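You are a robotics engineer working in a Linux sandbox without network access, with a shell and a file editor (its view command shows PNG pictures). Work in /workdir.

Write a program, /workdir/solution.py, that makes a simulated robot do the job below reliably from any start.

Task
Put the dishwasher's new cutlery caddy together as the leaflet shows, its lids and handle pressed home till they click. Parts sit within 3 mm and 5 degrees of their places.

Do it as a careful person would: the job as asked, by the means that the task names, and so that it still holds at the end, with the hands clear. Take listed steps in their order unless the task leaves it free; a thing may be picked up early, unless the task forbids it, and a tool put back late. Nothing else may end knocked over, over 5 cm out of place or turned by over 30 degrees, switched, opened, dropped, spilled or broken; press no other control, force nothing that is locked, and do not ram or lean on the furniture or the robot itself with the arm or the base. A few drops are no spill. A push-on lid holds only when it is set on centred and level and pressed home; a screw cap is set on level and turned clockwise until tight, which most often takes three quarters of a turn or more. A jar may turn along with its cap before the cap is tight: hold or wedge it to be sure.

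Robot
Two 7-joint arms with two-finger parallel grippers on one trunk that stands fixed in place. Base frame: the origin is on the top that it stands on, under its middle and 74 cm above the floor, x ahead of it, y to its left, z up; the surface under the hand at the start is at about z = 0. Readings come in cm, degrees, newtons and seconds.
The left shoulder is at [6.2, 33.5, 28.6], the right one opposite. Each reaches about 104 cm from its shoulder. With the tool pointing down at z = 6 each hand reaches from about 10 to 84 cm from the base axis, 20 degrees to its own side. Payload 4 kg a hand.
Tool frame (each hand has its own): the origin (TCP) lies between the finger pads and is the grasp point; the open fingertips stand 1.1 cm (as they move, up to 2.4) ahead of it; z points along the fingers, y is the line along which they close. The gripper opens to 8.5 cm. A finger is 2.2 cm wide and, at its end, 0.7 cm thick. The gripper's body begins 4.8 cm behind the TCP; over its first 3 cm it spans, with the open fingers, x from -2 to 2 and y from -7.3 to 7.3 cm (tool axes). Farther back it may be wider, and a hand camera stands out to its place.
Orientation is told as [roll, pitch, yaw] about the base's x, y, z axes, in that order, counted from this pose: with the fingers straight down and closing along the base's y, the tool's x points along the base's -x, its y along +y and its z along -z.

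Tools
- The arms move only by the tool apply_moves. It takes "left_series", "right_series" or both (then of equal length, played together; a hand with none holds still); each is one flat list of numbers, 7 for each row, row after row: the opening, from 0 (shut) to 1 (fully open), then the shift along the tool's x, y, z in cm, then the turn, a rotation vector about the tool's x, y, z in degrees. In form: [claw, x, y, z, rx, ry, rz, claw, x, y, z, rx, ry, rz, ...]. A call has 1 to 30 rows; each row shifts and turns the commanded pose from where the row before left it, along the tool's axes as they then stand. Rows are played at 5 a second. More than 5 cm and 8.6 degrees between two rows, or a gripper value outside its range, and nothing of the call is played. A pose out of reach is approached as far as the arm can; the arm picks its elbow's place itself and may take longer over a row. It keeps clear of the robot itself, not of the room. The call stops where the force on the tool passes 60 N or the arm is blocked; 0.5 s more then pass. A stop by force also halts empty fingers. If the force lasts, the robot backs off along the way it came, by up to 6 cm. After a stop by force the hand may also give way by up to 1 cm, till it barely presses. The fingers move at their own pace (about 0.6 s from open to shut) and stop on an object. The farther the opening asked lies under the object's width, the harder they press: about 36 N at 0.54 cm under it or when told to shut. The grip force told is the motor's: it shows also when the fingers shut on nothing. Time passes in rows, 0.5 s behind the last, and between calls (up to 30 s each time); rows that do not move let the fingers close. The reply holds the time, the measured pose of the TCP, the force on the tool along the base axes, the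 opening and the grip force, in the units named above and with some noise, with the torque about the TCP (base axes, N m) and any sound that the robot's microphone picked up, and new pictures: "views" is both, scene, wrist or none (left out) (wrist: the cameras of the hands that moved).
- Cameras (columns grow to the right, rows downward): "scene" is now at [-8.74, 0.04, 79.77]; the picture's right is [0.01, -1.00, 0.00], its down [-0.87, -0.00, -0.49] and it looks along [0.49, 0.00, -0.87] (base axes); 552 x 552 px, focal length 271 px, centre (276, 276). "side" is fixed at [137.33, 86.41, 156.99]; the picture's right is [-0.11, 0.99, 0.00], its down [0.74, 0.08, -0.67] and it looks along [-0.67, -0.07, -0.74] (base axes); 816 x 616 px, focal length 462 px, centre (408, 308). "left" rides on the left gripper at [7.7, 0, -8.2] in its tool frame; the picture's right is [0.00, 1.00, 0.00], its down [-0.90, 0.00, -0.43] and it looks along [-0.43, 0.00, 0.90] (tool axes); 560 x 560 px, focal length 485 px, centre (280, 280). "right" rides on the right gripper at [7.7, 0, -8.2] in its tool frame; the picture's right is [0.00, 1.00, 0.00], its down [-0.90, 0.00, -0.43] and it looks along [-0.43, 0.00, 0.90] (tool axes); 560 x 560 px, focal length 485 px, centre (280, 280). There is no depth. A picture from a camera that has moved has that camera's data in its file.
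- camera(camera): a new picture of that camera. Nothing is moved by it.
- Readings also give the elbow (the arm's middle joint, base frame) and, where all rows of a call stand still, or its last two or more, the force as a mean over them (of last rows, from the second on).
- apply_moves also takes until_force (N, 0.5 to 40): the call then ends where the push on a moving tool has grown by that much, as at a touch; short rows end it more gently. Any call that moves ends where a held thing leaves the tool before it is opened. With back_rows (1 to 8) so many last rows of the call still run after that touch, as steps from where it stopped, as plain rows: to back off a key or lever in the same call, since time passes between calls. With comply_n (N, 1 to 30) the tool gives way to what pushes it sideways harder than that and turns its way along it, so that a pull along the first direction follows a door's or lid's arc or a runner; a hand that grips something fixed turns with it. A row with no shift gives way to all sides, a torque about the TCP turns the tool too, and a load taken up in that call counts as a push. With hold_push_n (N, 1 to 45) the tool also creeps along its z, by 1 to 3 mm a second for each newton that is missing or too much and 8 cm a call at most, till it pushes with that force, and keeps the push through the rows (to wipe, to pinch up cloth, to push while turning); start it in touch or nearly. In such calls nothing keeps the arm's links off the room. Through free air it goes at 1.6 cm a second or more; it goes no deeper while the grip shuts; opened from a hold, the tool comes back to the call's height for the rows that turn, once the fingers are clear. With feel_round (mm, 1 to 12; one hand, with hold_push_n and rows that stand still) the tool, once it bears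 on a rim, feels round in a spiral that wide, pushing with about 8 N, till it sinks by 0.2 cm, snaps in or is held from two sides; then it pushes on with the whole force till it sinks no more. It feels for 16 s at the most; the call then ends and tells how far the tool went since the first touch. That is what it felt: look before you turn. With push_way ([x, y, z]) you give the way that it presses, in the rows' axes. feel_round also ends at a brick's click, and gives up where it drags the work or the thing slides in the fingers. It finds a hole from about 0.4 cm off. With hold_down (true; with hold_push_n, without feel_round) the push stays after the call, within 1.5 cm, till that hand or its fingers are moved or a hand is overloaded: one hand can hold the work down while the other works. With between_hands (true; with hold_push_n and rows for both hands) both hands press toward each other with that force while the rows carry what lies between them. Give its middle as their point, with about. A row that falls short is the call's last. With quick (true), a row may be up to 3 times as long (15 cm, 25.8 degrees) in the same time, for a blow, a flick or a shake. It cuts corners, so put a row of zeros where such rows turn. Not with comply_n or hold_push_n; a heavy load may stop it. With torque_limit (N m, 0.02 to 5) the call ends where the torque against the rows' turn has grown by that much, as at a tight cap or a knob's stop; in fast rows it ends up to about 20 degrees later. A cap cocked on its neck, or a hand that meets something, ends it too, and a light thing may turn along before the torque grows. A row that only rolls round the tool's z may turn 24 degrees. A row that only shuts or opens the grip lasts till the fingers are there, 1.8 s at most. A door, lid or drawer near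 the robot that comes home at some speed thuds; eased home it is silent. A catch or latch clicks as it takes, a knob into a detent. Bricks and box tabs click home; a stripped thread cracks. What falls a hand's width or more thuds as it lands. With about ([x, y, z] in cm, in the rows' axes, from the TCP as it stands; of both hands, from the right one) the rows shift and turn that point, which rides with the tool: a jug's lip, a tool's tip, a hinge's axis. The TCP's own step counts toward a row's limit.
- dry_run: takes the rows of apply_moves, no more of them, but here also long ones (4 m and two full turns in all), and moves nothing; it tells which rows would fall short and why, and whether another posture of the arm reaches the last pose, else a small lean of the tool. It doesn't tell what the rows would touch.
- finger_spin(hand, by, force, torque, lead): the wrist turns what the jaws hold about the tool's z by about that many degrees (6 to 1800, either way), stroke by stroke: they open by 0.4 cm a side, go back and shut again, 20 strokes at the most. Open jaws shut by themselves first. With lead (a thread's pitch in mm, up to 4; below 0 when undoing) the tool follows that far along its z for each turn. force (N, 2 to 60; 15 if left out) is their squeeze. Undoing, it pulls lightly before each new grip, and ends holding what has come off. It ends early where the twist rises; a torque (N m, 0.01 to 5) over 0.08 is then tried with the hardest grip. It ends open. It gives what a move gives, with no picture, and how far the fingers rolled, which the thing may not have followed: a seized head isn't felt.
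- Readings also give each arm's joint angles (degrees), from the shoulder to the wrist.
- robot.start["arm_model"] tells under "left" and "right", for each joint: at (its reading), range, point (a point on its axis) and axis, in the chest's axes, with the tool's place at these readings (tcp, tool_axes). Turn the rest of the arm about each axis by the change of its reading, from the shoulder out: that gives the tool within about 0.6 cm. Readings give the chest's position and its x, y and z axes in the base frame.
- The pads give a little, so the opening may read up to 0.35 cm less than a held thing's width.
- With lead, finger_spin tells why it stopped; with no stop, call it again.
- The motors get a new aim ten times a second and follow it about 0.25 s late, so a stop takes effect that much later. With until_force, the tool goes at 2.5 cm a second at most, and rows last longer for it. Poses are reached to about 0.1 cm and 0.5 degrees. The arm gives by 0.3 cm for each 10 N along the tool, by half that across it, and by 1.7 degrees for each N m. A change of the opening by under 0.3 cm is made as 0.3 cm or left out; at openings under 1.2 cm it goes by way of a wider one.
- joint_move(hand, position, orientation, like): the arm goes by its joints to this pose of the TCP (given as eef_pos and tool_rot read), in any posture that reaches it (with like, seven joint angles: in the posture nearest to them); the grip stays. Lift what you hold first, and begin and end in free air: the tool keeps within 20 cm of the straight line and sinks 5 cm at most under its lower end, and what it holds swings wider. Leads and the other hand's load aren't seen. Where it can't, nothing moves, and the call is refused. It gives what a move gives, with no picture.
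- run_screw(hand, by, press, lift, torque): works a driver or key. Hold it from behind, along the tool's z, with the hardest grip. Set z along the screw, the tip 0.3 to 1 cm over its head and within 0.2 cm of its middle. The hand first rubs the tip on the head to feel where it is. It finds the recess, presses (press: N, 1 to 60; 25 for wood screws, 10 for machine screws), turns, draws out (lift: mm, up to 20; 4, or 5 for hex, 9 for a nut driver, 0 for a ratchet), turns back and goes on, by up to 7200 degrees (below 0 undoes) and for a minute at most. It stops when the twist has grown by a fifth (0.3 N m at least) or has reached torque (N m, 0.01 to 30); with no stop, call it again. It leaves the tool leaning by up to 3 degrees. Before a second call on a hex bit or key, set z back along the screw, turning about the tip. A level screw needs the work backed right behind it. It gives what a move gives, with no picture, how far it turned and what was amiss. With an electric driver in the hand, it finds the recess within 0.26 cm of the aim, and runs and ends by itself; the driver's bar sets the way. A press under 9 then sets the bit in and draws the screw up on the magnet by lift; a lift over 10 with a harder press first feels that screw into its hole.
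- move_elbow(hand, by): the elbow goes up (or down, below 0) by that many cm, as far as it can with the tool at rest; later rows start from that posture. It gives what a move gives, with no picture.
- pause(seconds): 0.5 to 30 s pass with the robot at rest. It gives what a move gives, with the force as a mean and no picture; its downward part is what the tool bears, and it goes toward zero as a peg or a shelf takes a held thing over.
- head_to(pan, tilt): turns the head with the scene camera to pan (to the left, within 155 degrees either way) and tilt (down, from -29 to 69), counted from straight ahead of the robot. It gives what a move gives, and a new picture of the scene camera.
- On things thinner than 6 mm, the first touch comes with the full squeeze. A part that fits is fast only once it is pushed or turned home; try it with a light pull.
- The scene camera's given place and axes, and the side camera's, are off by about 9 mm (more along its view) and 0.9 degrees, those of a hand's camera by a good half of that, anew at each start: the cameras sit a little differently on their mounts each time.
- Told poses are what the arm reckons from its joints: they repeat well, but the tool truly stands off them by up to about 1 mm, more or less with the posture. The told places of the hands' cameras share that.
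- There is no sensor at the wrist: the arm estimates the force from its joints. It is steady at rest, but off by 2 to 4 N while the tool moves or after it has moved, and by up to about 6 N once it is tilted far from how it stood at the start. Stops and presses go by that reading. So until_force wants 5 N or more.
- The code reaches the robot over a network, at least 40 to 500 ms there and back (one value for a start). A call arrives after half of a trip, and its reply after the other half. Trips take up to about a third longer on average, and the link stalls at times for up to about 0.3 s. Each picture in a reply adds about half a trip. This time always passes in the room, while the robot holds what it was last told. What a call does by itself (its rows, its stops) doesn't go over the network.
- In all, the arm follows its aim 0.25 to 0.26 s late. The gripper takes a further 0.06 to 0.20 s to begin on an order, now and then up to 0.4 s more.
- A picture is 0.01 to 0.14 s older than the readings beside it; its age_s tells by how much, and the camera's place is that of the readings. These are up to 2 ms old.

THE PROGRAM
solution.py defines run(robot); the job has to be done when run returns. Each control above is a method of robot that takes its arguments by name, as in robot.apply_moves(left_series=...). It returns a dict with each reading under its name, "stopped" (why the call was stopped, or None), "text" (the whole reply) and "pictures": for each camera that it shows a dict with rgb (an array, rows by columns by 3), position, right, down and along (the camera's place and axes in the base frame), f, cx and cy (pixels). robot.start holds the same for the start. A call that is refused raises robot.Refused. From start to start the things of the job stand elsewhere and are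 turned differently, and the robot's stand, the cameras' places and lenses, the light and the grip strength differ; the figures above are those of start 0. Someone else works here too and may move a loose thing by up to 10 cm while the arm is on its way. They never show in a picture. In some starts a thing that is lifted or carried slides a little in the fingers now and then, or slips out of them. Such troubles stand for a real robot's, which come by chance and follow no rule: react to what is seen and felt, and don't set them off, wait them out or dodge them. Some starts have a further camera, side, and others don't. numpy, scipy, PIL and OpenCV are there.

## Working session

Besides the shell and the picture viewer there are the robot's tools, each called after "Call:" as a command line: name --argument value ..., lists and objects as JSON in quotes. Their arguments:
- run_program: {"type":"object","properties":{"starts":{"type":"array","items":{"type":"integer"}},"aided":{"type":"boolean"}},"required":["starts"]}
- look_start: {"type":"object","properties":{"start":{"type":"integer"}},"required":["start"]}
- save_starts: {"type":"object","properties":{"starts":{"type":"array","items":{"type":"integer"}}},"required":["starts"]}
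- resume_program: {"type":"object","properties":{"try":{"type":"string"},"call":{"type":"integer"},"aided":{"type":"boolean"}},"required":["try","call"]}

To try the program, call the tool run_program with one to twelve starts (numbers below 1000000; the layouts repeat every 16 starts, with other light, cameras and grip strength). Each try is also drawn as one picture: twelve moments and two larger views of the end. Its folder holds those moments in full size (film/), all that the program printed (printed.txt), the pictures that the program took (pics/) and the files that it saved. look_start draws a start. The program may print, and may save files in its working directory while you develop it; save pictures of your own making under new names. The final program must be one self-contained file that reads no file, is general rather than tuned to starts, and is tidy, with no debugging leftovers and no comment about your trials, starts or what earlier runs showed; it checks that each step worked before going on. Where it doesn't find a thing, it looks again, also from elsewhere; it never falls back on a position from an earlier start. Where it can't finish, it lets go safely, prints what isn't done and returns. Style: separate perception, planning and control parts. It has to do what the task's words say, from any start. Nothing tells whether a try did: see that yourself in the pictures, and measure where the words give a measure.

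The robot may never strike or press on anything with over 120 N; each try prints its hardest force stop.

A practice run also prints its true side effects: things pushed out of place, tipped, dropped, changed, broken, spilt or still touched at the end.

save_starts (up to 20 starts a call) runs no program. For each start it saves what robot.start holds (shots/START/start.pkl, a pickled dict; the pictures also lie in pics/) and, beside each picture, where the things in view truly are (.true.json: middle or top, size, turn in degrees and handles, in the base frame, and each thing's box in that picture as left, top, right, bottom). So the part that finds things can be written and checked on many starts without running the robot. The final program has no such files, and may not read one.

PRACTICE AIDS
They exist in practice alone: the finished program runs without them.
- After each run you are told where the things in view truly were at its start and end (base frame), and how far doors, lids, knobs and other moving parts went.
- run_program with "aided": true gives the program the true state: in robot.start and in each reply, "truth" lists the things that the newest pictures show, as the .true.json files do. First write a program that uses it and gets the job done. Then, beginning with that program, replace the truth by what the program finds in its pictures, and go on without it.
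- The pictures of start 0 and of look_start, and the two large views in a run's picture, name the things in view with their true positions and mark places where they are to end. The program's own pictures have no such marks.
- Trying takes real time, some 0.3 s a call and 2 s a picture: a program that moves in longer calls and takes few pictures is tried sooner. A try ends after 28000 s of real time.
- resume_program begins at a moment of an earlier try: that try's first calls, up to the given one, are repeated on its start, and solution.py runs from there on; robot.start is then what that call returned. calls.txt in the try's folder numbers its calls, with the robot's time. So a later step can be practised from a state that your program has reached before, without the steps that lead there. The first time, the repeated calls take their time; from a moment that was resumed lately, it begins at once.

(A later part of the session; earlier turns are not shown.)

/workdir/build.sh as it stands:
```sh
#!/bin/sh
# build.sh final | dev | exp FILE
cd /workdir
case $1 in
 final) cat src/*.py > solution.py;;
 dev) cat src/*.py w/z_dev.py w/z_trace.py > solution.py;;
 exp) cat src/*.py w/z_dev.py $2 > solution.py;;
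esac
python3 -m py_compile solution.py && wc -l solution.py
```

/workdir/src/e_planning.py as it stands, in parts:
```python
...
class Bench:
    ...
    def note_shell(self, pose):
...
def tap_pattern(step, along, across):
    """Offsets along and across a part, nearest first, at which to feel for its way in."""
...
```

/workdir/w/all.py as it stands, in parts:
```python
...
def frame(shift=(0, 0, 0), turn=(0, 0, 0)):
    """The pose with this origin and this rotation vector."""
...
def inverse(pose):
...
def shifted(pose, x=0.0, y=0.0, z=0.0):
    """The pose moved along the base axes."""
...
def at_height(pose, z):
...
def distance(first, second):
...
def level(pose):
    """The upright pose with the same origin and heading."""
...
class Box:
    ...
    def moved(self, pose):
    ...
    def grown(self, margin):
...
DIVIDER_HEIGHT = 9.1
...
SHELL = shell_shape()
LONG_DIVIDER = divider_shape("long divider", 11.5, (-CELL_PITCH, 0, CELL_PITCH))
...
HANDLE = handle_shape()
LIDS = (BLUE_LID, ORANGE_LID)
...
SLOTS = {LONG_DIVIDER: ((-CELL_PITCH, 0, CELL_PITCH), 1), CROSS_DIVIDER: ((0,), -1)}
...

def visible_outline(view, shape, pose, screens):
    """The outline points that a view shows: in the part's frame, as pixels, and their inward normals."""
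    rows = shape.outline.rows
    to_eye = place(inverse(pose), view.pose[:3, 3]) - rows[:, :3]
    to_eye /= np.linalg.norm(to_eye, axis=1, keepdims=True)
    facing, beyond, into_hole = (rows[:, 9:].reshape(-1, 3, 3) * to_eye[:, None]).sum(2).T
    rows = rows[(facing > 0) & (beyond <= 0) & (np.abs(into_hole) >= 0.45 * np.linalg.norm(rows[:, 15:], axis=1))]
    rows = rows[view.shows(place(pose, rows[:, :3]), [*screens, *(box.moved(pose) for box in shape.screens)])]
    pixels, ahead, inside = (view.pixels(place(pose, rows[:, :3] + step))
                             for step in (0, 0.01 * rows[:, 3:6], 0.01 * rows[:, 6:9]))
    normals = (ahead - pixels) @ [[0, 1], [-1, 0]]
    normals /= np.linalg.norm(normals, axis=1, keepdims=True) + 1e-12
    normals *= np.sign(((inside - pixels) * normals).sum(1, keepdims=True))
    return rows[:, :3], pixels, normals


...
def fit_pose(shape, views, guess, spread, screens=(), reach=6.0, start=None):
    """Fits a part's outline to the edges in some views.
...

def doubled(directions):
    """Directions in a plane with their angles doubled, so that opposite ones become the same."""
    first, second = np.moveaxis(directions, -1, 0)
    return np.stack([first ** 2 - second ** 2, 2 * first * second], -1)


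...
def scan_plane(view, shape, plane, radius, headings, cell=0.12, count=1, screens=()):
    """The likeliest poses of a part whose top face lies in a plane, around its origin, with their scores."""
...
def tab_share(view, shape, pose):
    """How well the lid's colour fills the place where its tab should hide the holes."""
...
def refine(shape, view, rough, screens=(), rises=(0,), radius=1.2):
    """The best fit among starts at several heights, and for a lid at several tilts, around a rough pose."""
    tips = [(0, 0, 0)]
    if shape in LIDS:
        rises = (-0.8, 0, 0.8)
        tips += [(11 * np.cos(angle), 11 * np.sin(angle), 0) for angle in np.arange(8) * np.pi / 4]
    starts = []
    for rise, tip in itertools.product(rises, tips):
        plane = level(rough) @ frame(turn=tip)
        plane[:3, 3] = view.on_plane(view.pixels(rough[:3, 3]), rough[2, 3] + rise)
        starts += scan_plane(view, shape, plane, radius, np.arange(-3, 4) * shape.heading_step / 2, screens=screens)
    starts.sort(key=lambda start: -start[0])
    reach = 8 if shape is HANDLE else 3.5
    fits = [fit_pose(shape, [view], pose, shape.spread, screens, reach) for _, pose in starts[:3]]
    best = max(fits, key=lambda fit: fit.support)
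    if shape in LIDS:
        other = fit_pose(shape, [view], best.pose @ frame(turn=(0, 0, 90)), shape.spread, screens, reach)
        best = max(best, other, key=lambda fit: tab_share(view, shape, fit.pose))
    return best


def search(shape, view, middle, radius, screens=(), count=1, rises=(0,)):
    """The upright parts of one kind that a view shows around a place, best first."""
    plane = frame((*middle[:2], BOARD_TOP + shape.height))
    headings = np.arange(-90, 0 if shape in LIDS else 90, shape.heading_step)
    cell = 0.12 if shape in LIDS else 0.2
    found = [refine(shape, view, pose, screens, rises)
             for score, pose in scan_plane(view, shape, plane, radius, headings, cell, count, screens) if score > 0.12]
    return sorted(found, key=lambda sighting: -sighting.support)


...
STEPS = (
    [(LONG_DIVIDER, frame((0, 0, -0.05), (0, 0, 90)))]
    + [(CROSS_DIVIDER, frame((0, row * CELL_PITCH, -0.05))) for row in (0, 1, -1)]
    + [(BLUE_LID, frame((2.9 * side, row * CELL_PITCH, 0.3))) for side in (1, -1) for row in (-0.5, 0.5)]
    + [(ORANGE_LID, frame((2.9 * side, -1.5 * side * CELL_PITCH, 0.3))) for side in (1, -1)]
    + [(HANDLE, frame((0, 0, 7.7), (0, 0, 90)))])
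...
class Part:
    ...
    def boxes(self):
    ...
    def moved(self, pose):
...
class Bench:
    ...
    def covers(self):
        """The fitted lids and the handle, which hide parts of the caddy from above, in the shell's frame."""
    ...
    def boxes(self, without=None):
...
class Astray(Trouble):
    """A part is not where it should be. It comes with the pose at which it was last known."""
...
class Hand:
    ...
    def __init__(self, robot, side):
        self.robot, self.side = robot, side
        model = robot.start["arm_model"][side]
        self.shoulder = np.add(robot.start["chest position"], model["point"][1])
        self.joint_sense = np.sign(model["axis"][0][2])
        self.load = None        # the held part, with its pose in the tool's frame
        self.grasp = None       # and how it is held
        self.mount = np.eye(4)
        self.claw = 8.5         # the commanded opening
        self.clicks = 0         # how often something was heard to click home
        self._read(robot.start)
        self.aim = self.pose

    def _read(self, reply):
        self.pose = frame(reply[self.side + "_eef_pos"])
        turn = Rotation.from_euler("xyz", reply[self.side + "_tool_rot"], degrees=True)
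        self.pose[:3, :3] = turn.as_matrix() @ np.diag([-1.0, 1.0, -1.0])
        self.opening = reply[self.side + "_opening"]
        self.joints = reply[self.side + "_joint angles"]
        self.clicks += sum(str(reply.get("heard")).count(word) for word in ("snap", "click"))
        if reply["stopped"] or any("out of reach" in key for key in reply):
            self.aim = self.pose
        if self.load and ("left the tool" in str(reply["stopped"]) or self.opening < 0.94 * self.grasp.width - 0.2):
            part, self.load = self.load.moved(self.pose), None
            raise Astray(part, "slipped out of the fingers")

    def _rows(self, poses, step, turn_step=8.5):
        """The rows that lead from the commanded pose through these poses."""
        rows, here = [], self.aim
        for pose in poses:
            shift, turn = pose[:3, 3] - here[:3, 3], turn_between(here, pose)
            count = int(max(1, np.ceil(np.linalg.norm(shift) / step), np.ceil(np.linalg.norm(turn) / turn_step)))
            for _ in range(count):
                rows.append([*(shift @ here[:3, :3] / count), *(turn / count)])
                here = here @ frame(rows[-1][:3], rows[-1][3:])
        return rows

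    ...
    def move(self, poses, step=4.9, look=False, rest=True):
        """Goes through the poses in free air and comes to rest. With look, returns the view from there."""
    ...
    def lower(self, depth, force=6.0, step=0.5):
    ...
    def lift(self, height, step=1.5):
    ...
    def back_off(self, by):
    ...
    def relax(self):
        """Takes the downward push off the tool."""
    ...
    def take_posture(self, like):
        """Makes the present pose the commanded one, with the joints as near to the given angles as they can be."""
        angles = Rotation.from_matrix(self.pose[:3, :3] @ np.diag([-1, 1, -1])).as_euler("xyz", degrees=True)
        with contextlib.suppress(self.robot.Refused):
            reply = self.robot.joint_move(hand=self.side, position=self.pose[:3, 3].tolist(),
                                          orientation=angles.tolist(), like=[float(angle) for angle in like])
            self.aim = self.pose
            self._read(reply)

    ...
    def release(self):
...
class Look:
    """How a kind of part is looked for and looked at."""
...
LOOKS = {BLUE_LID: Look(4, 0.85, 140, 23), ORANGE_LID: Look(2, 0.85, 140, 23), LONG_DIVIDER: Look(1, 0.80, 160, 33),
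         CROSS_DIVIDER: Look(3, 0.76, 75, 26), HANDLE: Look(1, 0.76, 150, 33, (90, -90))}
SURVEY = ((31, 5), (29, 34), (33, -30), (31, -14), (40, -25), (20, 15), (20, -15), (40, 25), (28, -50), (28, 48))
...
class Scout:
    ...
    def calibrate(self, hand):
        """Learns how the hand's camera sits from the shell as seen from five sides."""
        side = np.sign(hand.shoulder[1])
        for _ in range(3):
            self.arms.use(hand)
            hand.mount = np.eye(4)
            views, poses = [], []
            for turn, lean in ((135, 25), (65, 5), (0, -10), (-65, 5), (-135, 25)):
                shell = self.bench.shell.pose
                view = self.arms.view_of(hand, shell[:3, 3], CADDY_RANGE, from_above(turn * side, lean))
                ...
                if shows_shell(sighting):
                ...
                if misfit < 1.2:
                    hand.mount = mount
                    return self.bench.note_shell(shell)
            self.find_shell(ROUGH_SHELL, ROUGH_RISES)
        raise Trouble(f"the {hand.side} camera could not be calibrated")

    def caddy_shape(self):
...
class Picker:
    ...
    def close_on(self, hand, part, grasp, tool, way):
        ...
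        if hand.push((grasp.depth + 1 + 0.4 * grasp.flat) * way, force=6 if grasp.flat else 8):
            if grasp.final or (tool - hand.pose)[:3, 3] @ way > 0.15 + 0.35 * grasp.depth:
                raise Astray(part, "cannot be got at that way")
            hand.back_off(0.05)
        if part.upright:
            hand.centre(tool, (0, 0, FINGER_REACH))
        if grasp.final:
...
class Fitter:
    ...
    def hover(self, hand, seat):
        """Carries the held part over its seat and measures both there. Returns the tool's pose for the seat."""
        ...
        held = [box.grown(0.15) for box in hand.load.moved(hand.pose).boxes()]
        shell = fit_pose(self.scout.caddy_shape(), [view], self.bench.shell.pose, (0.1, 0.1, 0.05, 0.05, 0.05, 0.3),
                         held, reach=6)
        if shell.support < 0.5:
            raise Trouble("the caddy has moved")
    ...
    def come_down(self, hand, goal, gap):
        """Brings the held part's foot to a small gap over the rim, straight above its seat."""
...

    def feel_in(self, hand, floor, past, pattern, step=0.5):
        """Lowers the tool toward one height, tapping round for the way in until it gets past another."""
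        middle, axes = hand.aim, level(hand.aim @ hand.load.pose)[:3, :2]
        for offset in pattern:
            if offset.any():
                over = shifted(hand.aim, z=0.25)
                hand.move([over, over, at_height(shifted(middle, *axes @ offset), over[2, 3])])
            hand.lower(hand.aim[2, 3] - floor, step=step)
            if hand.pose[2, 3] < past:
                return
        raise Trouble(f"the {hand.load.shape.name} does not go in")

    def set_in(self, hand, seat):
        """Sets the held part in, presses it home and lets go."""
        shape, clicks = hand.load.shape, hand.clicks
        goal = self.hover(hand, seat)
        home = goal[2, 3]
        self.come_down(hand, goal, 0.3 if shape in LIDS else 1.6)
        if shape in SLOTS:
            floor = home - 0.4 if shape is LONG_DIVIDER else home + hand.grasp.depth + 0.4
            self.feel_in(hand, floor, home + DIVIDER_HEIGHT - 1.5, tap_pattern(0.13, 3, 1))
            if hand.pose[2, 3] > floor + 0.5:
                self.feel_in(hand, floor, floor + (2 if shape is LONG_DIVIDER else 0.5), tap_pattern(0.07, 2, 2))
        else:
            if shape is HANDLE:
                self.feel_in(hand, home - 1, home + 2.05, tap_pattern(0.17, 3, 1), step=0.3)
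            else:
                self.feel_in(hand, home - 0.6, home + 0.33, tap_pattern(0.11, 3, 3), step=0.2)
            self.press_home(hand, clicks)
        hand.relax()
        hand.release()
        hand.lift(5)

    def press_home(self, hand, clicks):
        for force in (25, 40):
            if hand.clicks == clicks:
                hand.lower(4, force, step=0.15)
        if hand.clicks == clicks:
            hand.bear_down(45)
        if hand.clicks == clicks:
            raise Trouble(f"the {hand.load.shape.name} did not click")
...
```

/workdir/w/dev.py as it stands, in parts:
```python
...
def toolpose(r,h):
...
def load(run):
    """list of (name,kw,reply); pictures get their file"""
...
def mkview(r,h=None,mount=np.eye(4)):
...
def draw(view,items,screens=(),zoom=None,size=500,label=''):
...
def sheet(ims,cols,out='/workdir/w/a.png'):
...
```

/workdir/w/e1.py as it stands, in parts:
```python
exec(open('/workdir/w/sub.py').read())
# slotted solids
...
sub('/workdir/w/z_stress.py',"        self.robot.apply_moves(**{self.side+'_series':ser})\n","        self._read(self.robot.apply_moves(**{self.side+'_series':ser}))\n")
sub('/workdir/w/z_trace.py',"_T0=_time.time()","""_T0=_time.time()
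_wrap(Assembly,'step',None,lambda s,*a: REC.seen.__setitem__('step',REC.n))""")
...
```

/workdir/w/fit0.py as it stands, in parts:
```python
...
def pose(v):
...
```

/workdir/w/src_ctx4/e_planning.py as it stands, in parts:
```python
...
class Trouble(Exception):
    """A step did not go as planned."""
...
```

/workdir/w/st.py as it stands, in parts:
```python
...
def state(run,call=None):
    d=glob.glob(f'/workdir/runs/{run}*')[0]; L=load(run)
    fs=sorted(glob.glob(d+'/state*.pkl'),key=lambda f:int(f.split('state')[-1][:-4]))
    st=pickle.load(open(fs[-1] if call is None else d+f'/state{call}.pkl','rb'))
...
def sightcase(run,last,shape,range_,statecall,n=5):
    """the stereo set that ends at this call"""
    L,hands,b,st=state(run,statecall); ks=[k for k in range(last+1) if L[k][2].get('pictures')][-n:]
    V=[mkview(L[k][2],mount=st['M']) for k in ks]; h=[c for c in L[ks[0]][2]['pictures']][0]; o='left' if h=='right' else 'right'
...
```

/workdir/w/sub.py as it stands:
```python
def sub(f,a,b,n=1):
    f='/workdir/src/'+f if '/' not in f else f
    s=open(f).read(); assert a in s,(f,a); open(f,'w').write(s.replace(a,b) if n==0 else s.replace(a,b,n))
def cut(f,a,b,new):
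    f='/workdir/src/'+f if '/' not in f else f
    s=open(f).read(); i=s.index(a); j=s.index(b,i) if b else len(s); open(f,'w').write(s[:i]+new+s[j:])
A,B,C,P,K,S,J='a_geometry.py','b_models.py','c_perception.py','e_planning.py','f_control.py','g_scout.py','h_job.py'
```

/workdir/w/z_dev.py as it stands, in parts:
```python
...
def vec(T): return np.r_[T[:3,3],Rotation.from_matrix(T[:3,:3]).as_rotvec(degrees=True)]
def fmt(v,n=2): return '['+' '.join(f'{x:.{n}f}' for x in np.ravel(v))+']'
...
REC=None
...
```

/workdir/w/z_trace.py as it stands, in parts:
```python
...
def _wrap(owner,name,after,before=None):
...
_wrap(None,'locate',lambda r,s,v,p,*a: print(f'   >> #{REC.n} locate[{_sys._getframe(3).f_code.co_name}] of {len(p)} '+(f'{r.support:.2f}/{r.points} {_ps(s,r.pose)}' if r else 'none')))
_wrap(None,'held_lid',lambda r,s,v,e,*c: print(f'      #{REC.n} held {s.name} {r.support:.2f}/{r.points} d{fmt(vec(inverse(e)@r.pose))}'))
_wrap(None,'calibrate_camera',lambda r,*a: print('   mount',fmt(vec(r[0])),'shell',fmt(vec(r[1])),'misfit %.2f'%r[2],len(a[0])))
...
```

```bash
cd /workdir; export OMP_NUM_THREADS=1; cat > w/t18.py <<'E'
exec(open('/workdir/w/st.py').read())
L,hands,b,st=state('037_start55',301)
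V=mkview(L[303][2],mount=st['M']); part=b.loose[0]; print(vec(part.pose))
scr=b.boxes(without=part)
s=refine(HANDLE,V,part.pose,scr); print(s.support,vec(s.pose))
s2=fit_pose(HANDLE,[V],part.pose,HANDLE.spread,scr,8); print(s2.support,vec(s2.pose))
for sc,p in scan_plane(V,HANDLE,level(part.pose),1.2,np.arange(-3,4)*HANDLE.heading_step/2,screens=scr,count=3): print(sc,vec(p))
sheet([draw(V,[(HANDLE,s.pose)],scr,size=560),draw(V,[(HANDLE,s2.pose)],scr,size=560)],2)
E
python3 w/t18.py; grep -h "refine handle" runs/037_start55/trace.txt
```

```text
[ 44.955 -17.48   11.      0.012  -0.017 -89.873]
0.6090752517686557 [ 45.064 -18.973  11.001  -0.563   0.55  -89.873]
0.5720489560721834 [ 45.049 -17.477  11.002   0.39   -0.387 -89.869]
0.40214434266090393 [ 45.317 -18.439  11.      0.      0.    -89.873]
      #55 refine handle 0.76/138 at[44.98 -20.97 11.00] h-89.9 t0.0
      #60 refine handle 0.87/149 at[44.97 -21.00 11.00] h-89.9 t0.2
      #62 refine handle 0.69/170 at[44.99 -17.63 11.00] h-89.9 t0.6
      #303 refine handle 0.61/184 at[45.06 -18.97 11.00] h-89.9 t0.7
```

View /workdir/w/a.png

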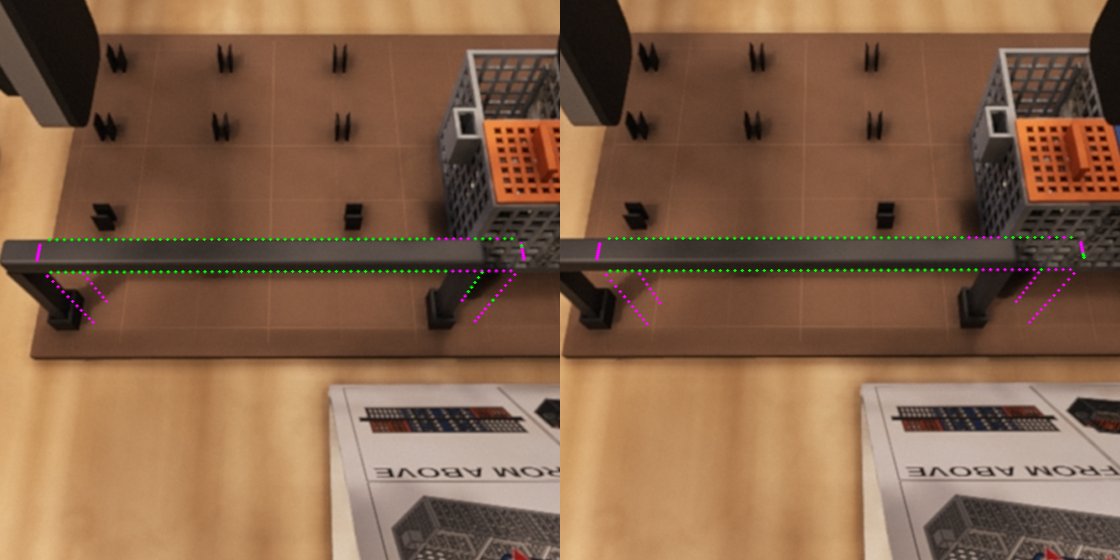

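```bash
cd /workdir; cat > w/t19.py <<'E'
import re,glob,sys,numpy as np,collections
np.set_printoptions(precision=2,suppress=True)
taps=collections.defaultdict(list)
for d in sorted(glob.glob('/workdir/runs/'+sys.argv[1]+'_*')):
    T=open(d+'/trace.txt').read().split('\n'); step=None; home=None; zs=[]
    for l in T:
        if l.startswith('== '): step=l.split()[1]
        m=re.search(r'goal \[(.*?)\]',l)
        if m and 'grip' in l: home=float(m.group(1).split()[2]); zs=[]; continue
        m=re.search(r'push\(\[(.*?)\],(\d+)\) (\w+) . \[(.*?)\]',l)
        if m and home is not None: zs.append((int(m.group(2)),m.group(3)[0],round(float(m.group(4).split()[2])-home,2)))
        if home is not None and ('opening(' in l or 'Trouble' in l):
            taps[step].append(len(zs))
            if step=='handle' or len(zs)>6: print(d[-11:],step,len(zs),' '.join(f'{f if f!=6 else ""}{h}{z}' for f,h,z in (zs if len(zs)<9 else zs[:4]+zs[-4:])))
            home=None
for k,v in taps.items(): print(k,sorted(collections.Counter(v).items()))
E
python3 w/t19.py '03[467]'
```

```text
034_start32 handle 3 f4.04 H0.03 25H-0.08
034_start33 handle 3 f4.1 H0.06 25H-0.06
034_start36 handle 3 f4.08 H0.07 25H-0.06
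034_start37 handle 4 f4.09 H0.07 25H0.07 40H-0.05
034_start38 handle 3 f4.11 H0.02 25H-0.09
034_start39 handle 4 f4.01 H0.08 25H0.08 40H-0.07
034_start40 handle 3 f4.09 H0.11 25H-0.01
036_start41 handle 3 f4.13 H0.09 25H-0.03
036_start42 handle 4 f4.08 H0.07 25H0.05 40H-0.07
036_start43 handle 3 f4.04 H0.04 25H-0.07
036_start44 cross 9 f10.68 H4.53 H4.53 H4.54 H4.52 H4.51 H4.51 f3.76
036_start44 handle 3 f4.13 H0.09 25H0.0
036_start45 handle 3 f4.1 H0.12 25H0.0
036_start46 handle 3 f4.13 H0.44 25H0.3
036_start51 blue 9 f0.78 H0.62 H0.56 H0.43 H0.34 H0.33 H0.32 25H0.09
036_start51 handle 4 f4.06 H2.2 H0.11 25H-0.01
036_start63 handle 3 f4.07 H0.05 25H-0.06
037_start43 handle 9 f4.0 H2.16 H2.32 H2.31 H2.48 H2.47 H0.11 25H-0.04
037_start48 handle 3 f4.12 H0.05 25H-0.08
037_start49 blue 29 f0.79 H0.51 H0.48 H0.48 H0.51 H0.49 H0.07 25H-0.05
037_start49 blue 29 f0.82 H0.5 H0.48 H0.54 H0.47 H0.48 H0.01 25H-0.1
037_start49 handle 3 f4.09 H0.02 25H-0.07
037_start50 handle 3 f4.1 H0.04 25H-0.13
037_start52 handle 3 f4.08 H0.1 25H-0.03
037_start53 blue 50 f0.9 H0.61 H0.61 H0.59 H0.98 H1.01 H1.02 H1.0
037_start53 handle 3 f4.03 H0.13 25H-0.03
037_start54 handle 4 f4.06 H2.23 H0.1 25H-0.03
037_start55 handle 20 f4.08 H2.53 H2.57 H2.47 H2.17 H1.98 25f-1.33 40f-4.48
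037_start55 handle 3 f4.09 H0.17 25H0.02
long [(2, 22), (3, 2)]
cross [(2, 63), (3, 2), (4, 4), (6, 2), (9, 1)]
blue [(3, 87), (4, 5), (9, 1), (29, 2), (50, 1)]
orange [(3, 42), (4, 4)]
handle [(3, 17), (4, 5), (9, 1), (20, 1)]
```

```bash
cd /workdir; cp -r src w/src_ctx8; cat > w/e.py <<'E'
exec(open('/workdir/w/sub.py').read())
# 1 a touch just short of a final grasp
sub(J,'''            if grasp.final or (tool - hand.pose)[:3, 3] @ way > 0.15 + 0.35 * grasp.depth:
                raise Astray(part, "cannot be got at that way")
            hand.back_off(0.05)
''','''            if (tool - hand.pose)[:3, 3] @ way > (0.35 if grasp.final else 0.15 + 0.35 * grasp.depth):
                raise Astray(part, "cannot be got at that way")
            hand.back_off(0.2 if grasp.final else 0.05)
''')
# 2 lengthwise hops
sub(C,'''        best = max(best, other, key=lambda fit: tab_share(view, shape, fit.pose))
    return best
''','''        best = max(best, other, key=lambda fit: tab_share(view, shape, fit.pose))
    if shape is HANDLE:
        hops = [best.pose @ frame((along, 0, 0)) for along in np.arange(-6, 7) * 0.7]
        best = max((fit_pose(shape, [view], pose, shape.spread, screens, reach) for pose in hops), key=support_of)
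    return best
''')
sub(C,'best = max(fits, key=lambda fit: fit.support)','best = max(fits, key=support_of)')
sub(C,'''def visible_outline(''','''def support_of(sighting):
    return sighting.support


def visible_outline(''')
sub(C,'return sorted(found, key=lambda sighting: -sighting.support)','return sorted(found, key=support_of, reverse=True)')
E
python3 w/e.py; grep -h "refine handle" runs/03[467]_*/trace.txt | awk '{print $4}' | tr '\n' ' '; cat > w/t20.py <<'E'
# all handle refinements of some runs again, against the truth
exec(open('/workdir/w/st.py').read())
import re
for d in sorted(glob.glob('/workdir/runs/'+sys.argv[1]+'_*')):
    run=os.path.basename(d); L,hands,b,st=state(run,min(int(f.split('state')[-1][:-4]) for f in glob.glob(d+'/state*.pkl')))
    L,hands,b2,st2=state(run)
    tr=[t for n,k,r in L[:80] for t in (r.get('truth') or []) if 'handle' in t['name']][0]['centre']
    out=[]
    for l in open(d+'/trace.txt'):
        m=re.search(r'#(\d+) refine handle (\S+)/(\d+) at\[(.*?)\] h(\S+)',l)
        if not m: continue
        k=int(m.group(1)); 
        while not L[k][2].get('pictures'): k-=1
        V=mkview(L[k][2],mount=st['M']); p=np.array(m.group(4).split(),float); p[2]=11
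        bb=b if k<100 else b2
        scr=[x for q in bb.loose if q.shape is not HANDLE for x in q.boxes()]+[x for x in replace_b(bb)] if 0 else bb.boxes(without=next((q for q in bb.loose if q.shape is HANDLE),None))
        s=refine(HANDLE,V,frame(p,(0,0,float(m.group(5)))),scr)
        out.append(f'#{k} {m.group(2)}({p[1]-tr[1]:+.1f})>{s.support:.2f}/{s.points}({s.pose[0,3]-tr[0]:+.1f},{s.pose[1,3]-tr[1]:+.1f})')
    print(run,' '.join(out))
E
export OMP_NUM_THREADS=1; nproc; (python3 w/t20.py 034 & python3 w/t20.py 036 & python3 w/t20.py 037; wait) 2>&1 | sort
```

```text
0.71/182 0.85/181 0.76/184 0.76/171 0.84/181 0.74/184 0.86/141 0.86/157 0.88/170 0.84/174 0.74/184 0.70/153 0.70/154 0.84/142 0.82/160 0.74/184 0.79/182 0.74/184 0.85/141 0.85/150 0.80/170 0.76/184 0.73/152 0.83/180 0.74/184 0.83/171 0.72/184 0.82/182 0.77/184 0.73/182 0.65/181 0.88/45 0.80/170 0.82/170 0.09/188 0.74/135 0.73/182 0.68/181 0.72/184 0.78/182 0.84/176 0.76/184 0.75/182 0.80/181 0.76/184 0.87/134 0.86/153 0.87/170 0.74/184 0.72/182 0.70/181 0.74/184 0.83/176 0.68/157 0.76/182 0.84/181 0.73/184 0.72/182 0.78/170 0.73/184 0.82/182 0.80/170 0.76/184 0.75/176 0.80/170 0.76/184 0.83/148 0.84/154 0.83/170 0.76/184 0.84/174 0.70/178 0.75/184 0.81/142 0.87/148 0.86/170 0.70/180 0.74/184 0.81/180 0.77/170 0.76/184 0.76/138 0.87/149 0.69/170 0.61/184 1
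034_start32 #39 0.71(+0.1)>0.71/182(+0.0,+0.1) #42 0.85(-0.0)>0.85/181(+0.0,-0.0) #334 0.76(+0.1)>0.75/186(-0.0,+0.1)
034_start33 #45 0.76(+0.1)>0.76/171(-0.0,+0.1) #48 0.84(-0.0)>0.84/181(-0.0,-0.0) #408 0.74(+0.1)>0.74/184(-0.0,+0.1)
034_start34 #44 0.86(-0.1)>0.86/141(-0.0,-0.0) #47 0.86(-0.1)>0.86/157(+0.0,-0.1) #49 0.88(-0.0)>0.88/170(+0.1,-0.0)
034_start36 #39 0.84(-0.0)>0.70/45(-0.1,-0.2) #272 0.74(+0.0)>0.74/184(-0.1,+0.0)
034_start37 #32 0.70(+27.8)>0.72/169(-13.6,+28.4) #32 0.70(+24.4)>0.70/168(-13.6,+24.4) #38 0.84(+0.1)>0.84/142(-0.0,+0.1) #40 0.82(+0.0)>0.82/160(-0.0,+0.0) #268 0.74(+0.1)>0.75/184(+0.1,+0.1)
034_start38 #37 0.79(-0.0)>0.80/182(+0.1,-0.1) #253 0.74(-0.0)>0.74/184(+0.1,-0.0)
034_start39 #38 0.85(+0.0)>0.84/141(-0.0,+0.0) #40 0.85(-0.1)>0.85/150(-0.1,-0.1) #42 0.80(+0.0)>0.82/170(-0.0,+0.0) #302 0.76(+0.1)>0.76/184(+0.0,+0.1)
034_start40 #31 0.73(+24.4)>0.73/165(-13.7,+24.4) #42 0.83(-0.0)>0.35/43(-1.4,+1.6) #280 0.74(+0.1)>0.75/184(-0.0,+0.1)
036_start41 #37 0.83(+0.1)>0.83/171(-0.1,+0.1) #319 0.72(+0.1)>0.72/184(-0.0,+0.1)
036_start42 #37 0.82(-0.1)>0.83/182(-0.1,-0.1) #437 0.77(+0.0)>0.78/184(-0.1,+0.0)
036_start43 #46 0.73(-0.0)>0.73/182(-0.0,-0.0) #48 0.65(-0.0)>0.65/181(-0.1,+0.0) #61 0.88(+27.6)>0.92/48(-13.9,+30.2) #74 0.80(+78.8)>0.85/170(-9.2,+78.8) #74 0.82(+78.7)>0.82/170(-17.5,+78.7) #334 0.09(+78.9)>0.10/188(-16.6,+78.8) #371 0.74(+83.2)>0.85/117(+0.1,+83.2) #404 0.73(-0.0)>0.73/182(-0.0,-0.0) #406 0.68(+0.0)>0.68/181(-0.0,+0.0) #408 0.72(+0.0)>0.72/184(-0.0,+0.1)
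036_start44 #40 0.78(-0.0)>0.40/49(-1.2,+0.8) #42 0.84(-0.1)>0.84/176(-0.0,-0.1) #297 0.76(+0.0)>0.76/184(-0.0,+0.0)
036_start45 #59 0.75(-0.0)>0.76/182(-0.0,-0.0) #62 0.80(-0.1)>0.80/181(+0.1,-0.1) #294 0.76(+0.0)>0.76/184(+0.1,+0.0)
036_start46 #38 0.87(+0.1)>0.87/134(+0.0,+0.1) #41 0.86(+0.0)>0.86/153(-0.1,+0.0) #43 0.87(+0.0)>0.87/170(+0.0,+0.0) #262 0.74(+0.1)>0.75/184(+0.0,+0.1)
036_start51 #39 0.72(+0.1)>0.73/182(-0.1,+0.1) #42 0.70(+0.1)>0.70/181(-0.0,+0.1) #341 0.74(+0.1)>0.74/184(+0.1,+0.1)
036_start52 #37 0.83(+0.1)>0.83/176(+0.0,+0.1)
036_start63 #31 0.68(+27.7)>0.71/159(-13.6,+24.3) #37 0.76(-0.1)>0.76/182(+0.0,-0.1) #40 0.84(-0.1)>0.86/181(+0.0,-0.1) #263 0.73(+0.0)>0.73/184(+0.1,+0.0)
037_start43 #54 0.72(+0.0)>0.77/38(-0.1,-0.0) #56 0.78(+0.0)>0.78/170(-0.1,+0.0) #280 0.73(+0.0)>0.73/184(-0.0,+0.1)
037_start48 #64 0.82(-0.0)>0.78/79(-0.1,-0.0) #66 0.80(-0.0)>0.81/170(+0.0,-0.1) #279 0.76(+0.1)>0.76/184(+0.0,+0.1)
037_start49 #48 0.75(+0.2)>0.41/128(-1.4,+0.1) #50 0.80(+0.1)>0.80/170(+0.2,+0.1) #375 0.76(+0.2)>0.77/184(+0.1,+0.2)
037_start50 #52 0.83(+0.2)>0.82/131(-0.2,+0.1) #55 0.84(+0.0)>0.84/154(-0.1,+0.0) #57 0.83(+0.1)>0.83/170(-0.1,+0.1) #401 0.76(+0.1)>0.76/184(+0.1,+0.1)
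037_start52 #48 0.84(+0.1)>0.89/90(-0.0,-0.1) #50 0.70(+0.1)>0.70/178(-0.0,+0.1) #301 0.75(+0.1)>0.75/184(+0.0,+0.1)
037_start53 #50 0.81(-0.0)>0.83/123(-0.1,-0.1) #53 0.87(-0.1)>0.87/148(-0.0,-0.1) #55 0.86(-0.1)>0.86/170(+0.1,-0.0) #57 0.70(+0.0)>0.70/180(+0.0,+0.0) #414 0.74(-0.0)>0.74/184(+0.0,+0.0)
037_start54 #45 0.81(+0.1)>0.45/72(-0.9,-0.6) #47 0.77(+0.0)>0.77/170(-0.1,+0.0) #372 0.76(+0.1)>0.76/184(-0.0,+0.1)
037_start55 #55 0.76(+0.0)>0.88/125(-0.0,-0.0) #60 0.87(+0.0)>0.87/149(-0.0,-0.0) #62 0.69(+3.4)>0.82/170(-0.0,-0.0) #303 0.61(+2.0)>0.73/184(+0.1,+0.0)
```

```bash
cd /workdir; cat > w/e.py <<'E'
exec(open('/workdir/w/sub.py').read())
sub(S,'HANDLE: Look(1, 0.76, 150, 33, (90, -90))','HANDLE: Look(1, 0.76, 125, 33, (90, -90))')
# 3 the hands' offset
sub(K,'''        self.mount = np.eye(4)
''','''        self.mount = np.eye(4)  # how the camera sits off its told place
        self.offset = np.zeros(3)   # and by how much the tool does, going by the other hand
''')
sub(K,'''        self.pose = frame(reply[self.side + "_eef_pos"])
''','''        self.pose = frame(reply[self.side + "_eef_pos"] + self.offset)
''')
sub(K,'position=self.pose[:3, 3].tolist(),','position=(self.pose[:3, 3] - self.offset).tolist(),')
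sub(K,'''    def _rows(self''','''    def correct(self, mount, offset):
        """Takes on a calibration."""
        self.pose, self.aim = (shifted(pose, *(offset - self.offset)) for pose in (self.pose, self.aim))
        self.mount, self.offset = mount, offset

    def _rows(self''')
sub(S,'''            hand.mount = np.eye(4)
''','''            hand.correct(np.eye(4), np.zeros(3))
''')
sub(S,'''                    hand.mount = mount
                    return self.bench.note_shell(shell)
''','''                    offset = (self.bench.shell.pose - shell)[:3, 3]
                    hand.correct(mount, offset * (hand is self.arms.hands[1] and np.linalg.norm(offset) < 0.5))
                    return self.bench.note_shell(shifted(shell, *hand.offset))
''')
sub(S,'''"""Learns how the hand's camera sits from the shell as seen from five sides."""''','''"""Learns how a hand's camera sits from five views of the shell. The second hand is made to agree with the first."""''')
sub(C,'''def doubled(''','''def fit_nearby(shape, view, guess, spread, screens, step=0.2):
    """The best of the fits that start at a guess and a short step to each side of it."""
    starts = [shifted(guess, x, y) for x, y in itertools.product((0, step, -step), repeat=2)]
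    fits = [fit_pose(shape, [view], start, spread, screens, reach=4) for start in starts]
    return max(fits, key=lambda fit: fit.support - 0.2 * distance(fit.pose, guess))


def doubled(''')
sub(J,'''        shell = fit_pose(self.scout.caddy_shape(), [view], self.bench.shell.pose, (0.1, 0.1, 0.05, 0.05, 0.05, 0.3),
                         held, reach=6)
''','''        spread = (0.1, 0.1, 0.05, 0.05, 0.05, 0.3)
        shell = fit_nearby(self.scout.caddy_shape(), view, self.bench.shell.pose, spread, held)
''')
cut(J,'    def feel_in(','    def press_home(','''    def feel_in(self, hand, floor, past, pattern, step=0.5):
        """Lowers the tool toward one height, tapping round for the way in, and tells whether it got past another."""
        middle, axes = hand.aim, level(hand.aim @ hand.load.pose)[:3, :2]
        for offset in pattern:
            if offset.any():
                over = shifted(hand.aim, z=0.25)
                hand.move([over, over, at_height(shifted(middle, *axes @ offset), over[2, 3])])
            hand.lower(hand.aim[2, 3] - floor, step=step)
            if hand.pose[2, 3] < past:
                return True
        return False

    def enter(self, hand, seat, taps):
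        """Gets the held part as far into its seat as it goes without force, with so many taps at most, if it can."""
        shape, goal = hand.load.shape, self.hover(hand, seat)
        home = goal[2, 3]
        self.come_down(hand, goal, 0.3 if shape in LIDS else 1.6)
        if shape in LIDS:
            return self.feel_in(hand, home - 0.6, home + 0.33, tap_pattern(0.11, 3, 3)[:taps], step=0.2)
        if shape is HANDLE:
            return self.feel_in(hand, home - 1, home + 1.4, tap_pattern(0.17, 3, 1)[:taps], step=0.3)
        floor = home - 0.4 if shape is LONG_DIVIDER else home + hand.grasp.depth + 0.4
        past = floor + (2 if shape is LONG_DIVIDER else 0.5)
        return (self.feel_in(hand, floor, home + DIVIDER_HEIGHT - 1.5, tap_pattern(0.13, 3, 1)[:taps])
                and (hand.pose[2, 3] < past or self.feel_in(hand, floor, past, tap_pattern(0.07, 2, 2)[:2 * taps])))

    def set_in(self, hand, seat):
        """Sets the held part in, looking at it anew if that takes more than a few taps, and lets go."""
        shape, clicks = hand.load.shape, hand.clicks
        for taps in (3 if shape in LIDS else 7, 30):
            if self.enter(hand, seat, taps):
                break
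            hand.lift(2)
        else:
            raise Trouble(f"the {shape.name} does not go in")
        if shape not in SLOTS:
            self.press_home(hand, clicks)
        hand.relax()
        hand.release()
        hand.lift(5)

''')
E
python3 w/e.py; sed -n '/def routes/,/^def escapes/p' src/e_planning.py | head -20 >/dev/null; grep -n "mount" w/z_trace.py w/st.py w/rs.py w/z_stress.py | cut -c1-140
```

```text
w/z_trace.py:26:_wrap(None,'calibrate_camera',lambda r,*a: print('   mount',fmt(vec(r[0])),'shell',fmt(vec(r[1])),'misfit %.2f'%r[2],len(a[0
w/z_trace.py:41:    _pickle.dump(dict(call=REC.n+globals().get('CALL0',0),mounts=[h.mount for h in s.arms.hands],claws=[h.claw for h in s.ar
w/z_trace.py:50:    for h,m,c,aim,(l,g) in zip(a.arms.hands,st['mounts'],st['claws'],st['aims'],st['loads']): h.mount=m; h.claw=c; h.aim=aim
w/st.py:12:    st['astray']=P(st['astray']); st['M']=dict(zip(('left','right'),st['mounts']))
w/st.py:17:    V=[mkview(L[k][2],mount=st['M']) for k in ks]; h=[c for c in L[ks[0]][2]['pictures']][0]; o='left' if h=='right' else 'right'
```

```bash
cd /workdir; cat > w/e.py <<'E'
exec(open('/workdir/w/sub.py').read())
sub(J,'''            hand.lift(2)
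''','''            hand.lift(shape.height + 1)
''')
T='/workdir/w/z_trace.py'
sub(T,"mounts=[h.mount for h in s.arms.hands],","mounts=[h.mount for h in s.arms.hands],offsets=[h.offset for h in s.arms.hands],")
sub(T,"    for h,m,c,aim,(l,g) in zip(","    for h,o in zip(a.arms.hands,st.get('offsets',())): h.correct(h.mount,o)\n    for h,m,c,aim,(l,g) in zip(")
sub(T,"_wrap(None,'held_lid'","_wrap(None,'fit_nearby',lambda r,shape,view,guess,*a: print(f'      #{REC.n} fit[hover] {shape.name} {r.support:.2f}/{r.points} d{fmt(vec(inverse(guess)@r.pose))} at{fmt(r.pose[:3,3])}'))\n_wrap(Fitter,'enter',lambda r,*a: r or print('   >> not entered #',REC.n))\n_wrap(None,'held_lid'")
E
python3 w/e.py; ./build.sh dev; cat w/ev.py; cat > w/t21.py <<'E'
# hover shell fits again
exec(open('/workdir/w/st.py').read())
import re
for run in sys.argv[1:]:
    d=glob.glob('/workdir/runs/'+run)[0]; cur=None; L=load(run)
    for l in open(d+'/trace.txt'):
        m=re.search(r'-- work # (\d+)',l)
        if m: cur=int(m.group(1))
        m=re.search(r'#(\d+) fit\[hover\] shell (\S+) .*at\[(.*?)\]',l)
        if m:
            _,hands,b,st=state(run,cur); k=int(m.group(1)); V=mkview(L[k][2],mount=st['M']); h=list(L[k][2]['pictures'])[0]
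            shape,seat=STEPS[len(b.fitted)]
            if shape not in LIDS: continue
            T=toolpose(L[k][2],h); held=[x.grown(.3).moved(shifted(b.shell.pose@seat,z=3.5)) for x in shape.solids]
            s=fit_nearby(replace(SHELL,screens=b.covers()),V,b.shell.pose,(0.1, 0.1, 0.05, 0.05, 0.05, 0.3),held)
            print(k,h[0],'was',m.group(2),m.group(3),'now %.2f/%d'%(s.support,s.points),fmt(s.pose[:3,3]))
E
OMP_NUM_THREADS=1 python3 w/t21.py 037_start49 037_start55
```

```text
2284 solution.py
import sys,re,glob
# events of traces: only steps with troubles; -v adds the >> lines
V="-v" in sys.argv; W=int(([a[2:] for a in sys.argv if a.startswith('-w')]+[150])[0])
for run in [a for a in sys.argv[1:] if a[0]!='-']:
  for d in sorted(glob.glob(f'/workdir/runs/{run}*')):
    T=open(d+'/trace.txt').read().split('\n'); steps=[[]]
    for l in T:
        if l.startswith('=='): steps.append([])
        steps[-1].append(l)
    print('##',d.split('/')[-1],*[l[3:] for l in T if 'FINISH' in l][:1],*[l for l in T if re.match(r'\S*Error',l)])
    for s in steps:
        if any(l.startswith('Trouble') for l in s):
            print(' ',s[0][3:].split(' t ')[0]); last=None; n=''
            for l in s[1:]:
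                m=re.search(r'# ?(\d+)',l); n=m.group(1) if m else n
                if l.startswith('Trouble'): l=f'T#{n} '+re.sub(r'^the \w+ (divider|lid) |^the handle ','',l[9:])
                elif not ('>>' in l and (V or 'hunted' in l) or ('!!' in l and 'as much as was asked' not in l and "'snap'" not in l and V)): continue
                l=re.sub(r' +',' ',l.replace('>>','')).strip()[:W]
                if l!=last: print('    ',l)
                last=l
148 l was 0.71/132 36.12 0.27 10.37 now 0.94/122 [36.13 -0.04 10.38]
220 l was 0.91/124 36.15 0.01 10.38 now 0.91/124 [36.15 0.01 10.38]
244 r was 0.95/181 36.10 0.15 10.35 now 0.95/180 [36.10 0.15 10.35]
267 l was 0.57/45 36.12 0.24 10.37 now 0.98/43 [36.12 -0.01 10.37]
342 r was 0.62/65 36.36 0.22 10.36 now 0.81/57 [36.16 0.22 10.36]
363 r was 0.92/65 36.19 0.27 10.36 now 0.92/65 [36.19 0.27 10.36]
165 l was 0.95/135 36.05 4.95 10.32 now 0.95/135 [36.05 4.95 10.32]
187 l was 0.93/124 36.11 4.91 10.30 now 0.93/124 [36.11 4.91 10.30]
206 l was 0.98/66 36.14 4.92 10.32 now 0.98/64 [36.14 4.92 10.32]
227 l was 0.94/42 36.10 4.95 10.31 now 0.94/40 [36.10 4.95 10.31]
251 r was 0.76/64 36.10 4.98 10.33 now 0.75/54 [36.10 4.99 10.33]
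291 r was 0.86/64 36.14 5.00 10.34 now 0.85/52 [36.14 5.01 10.32]
```

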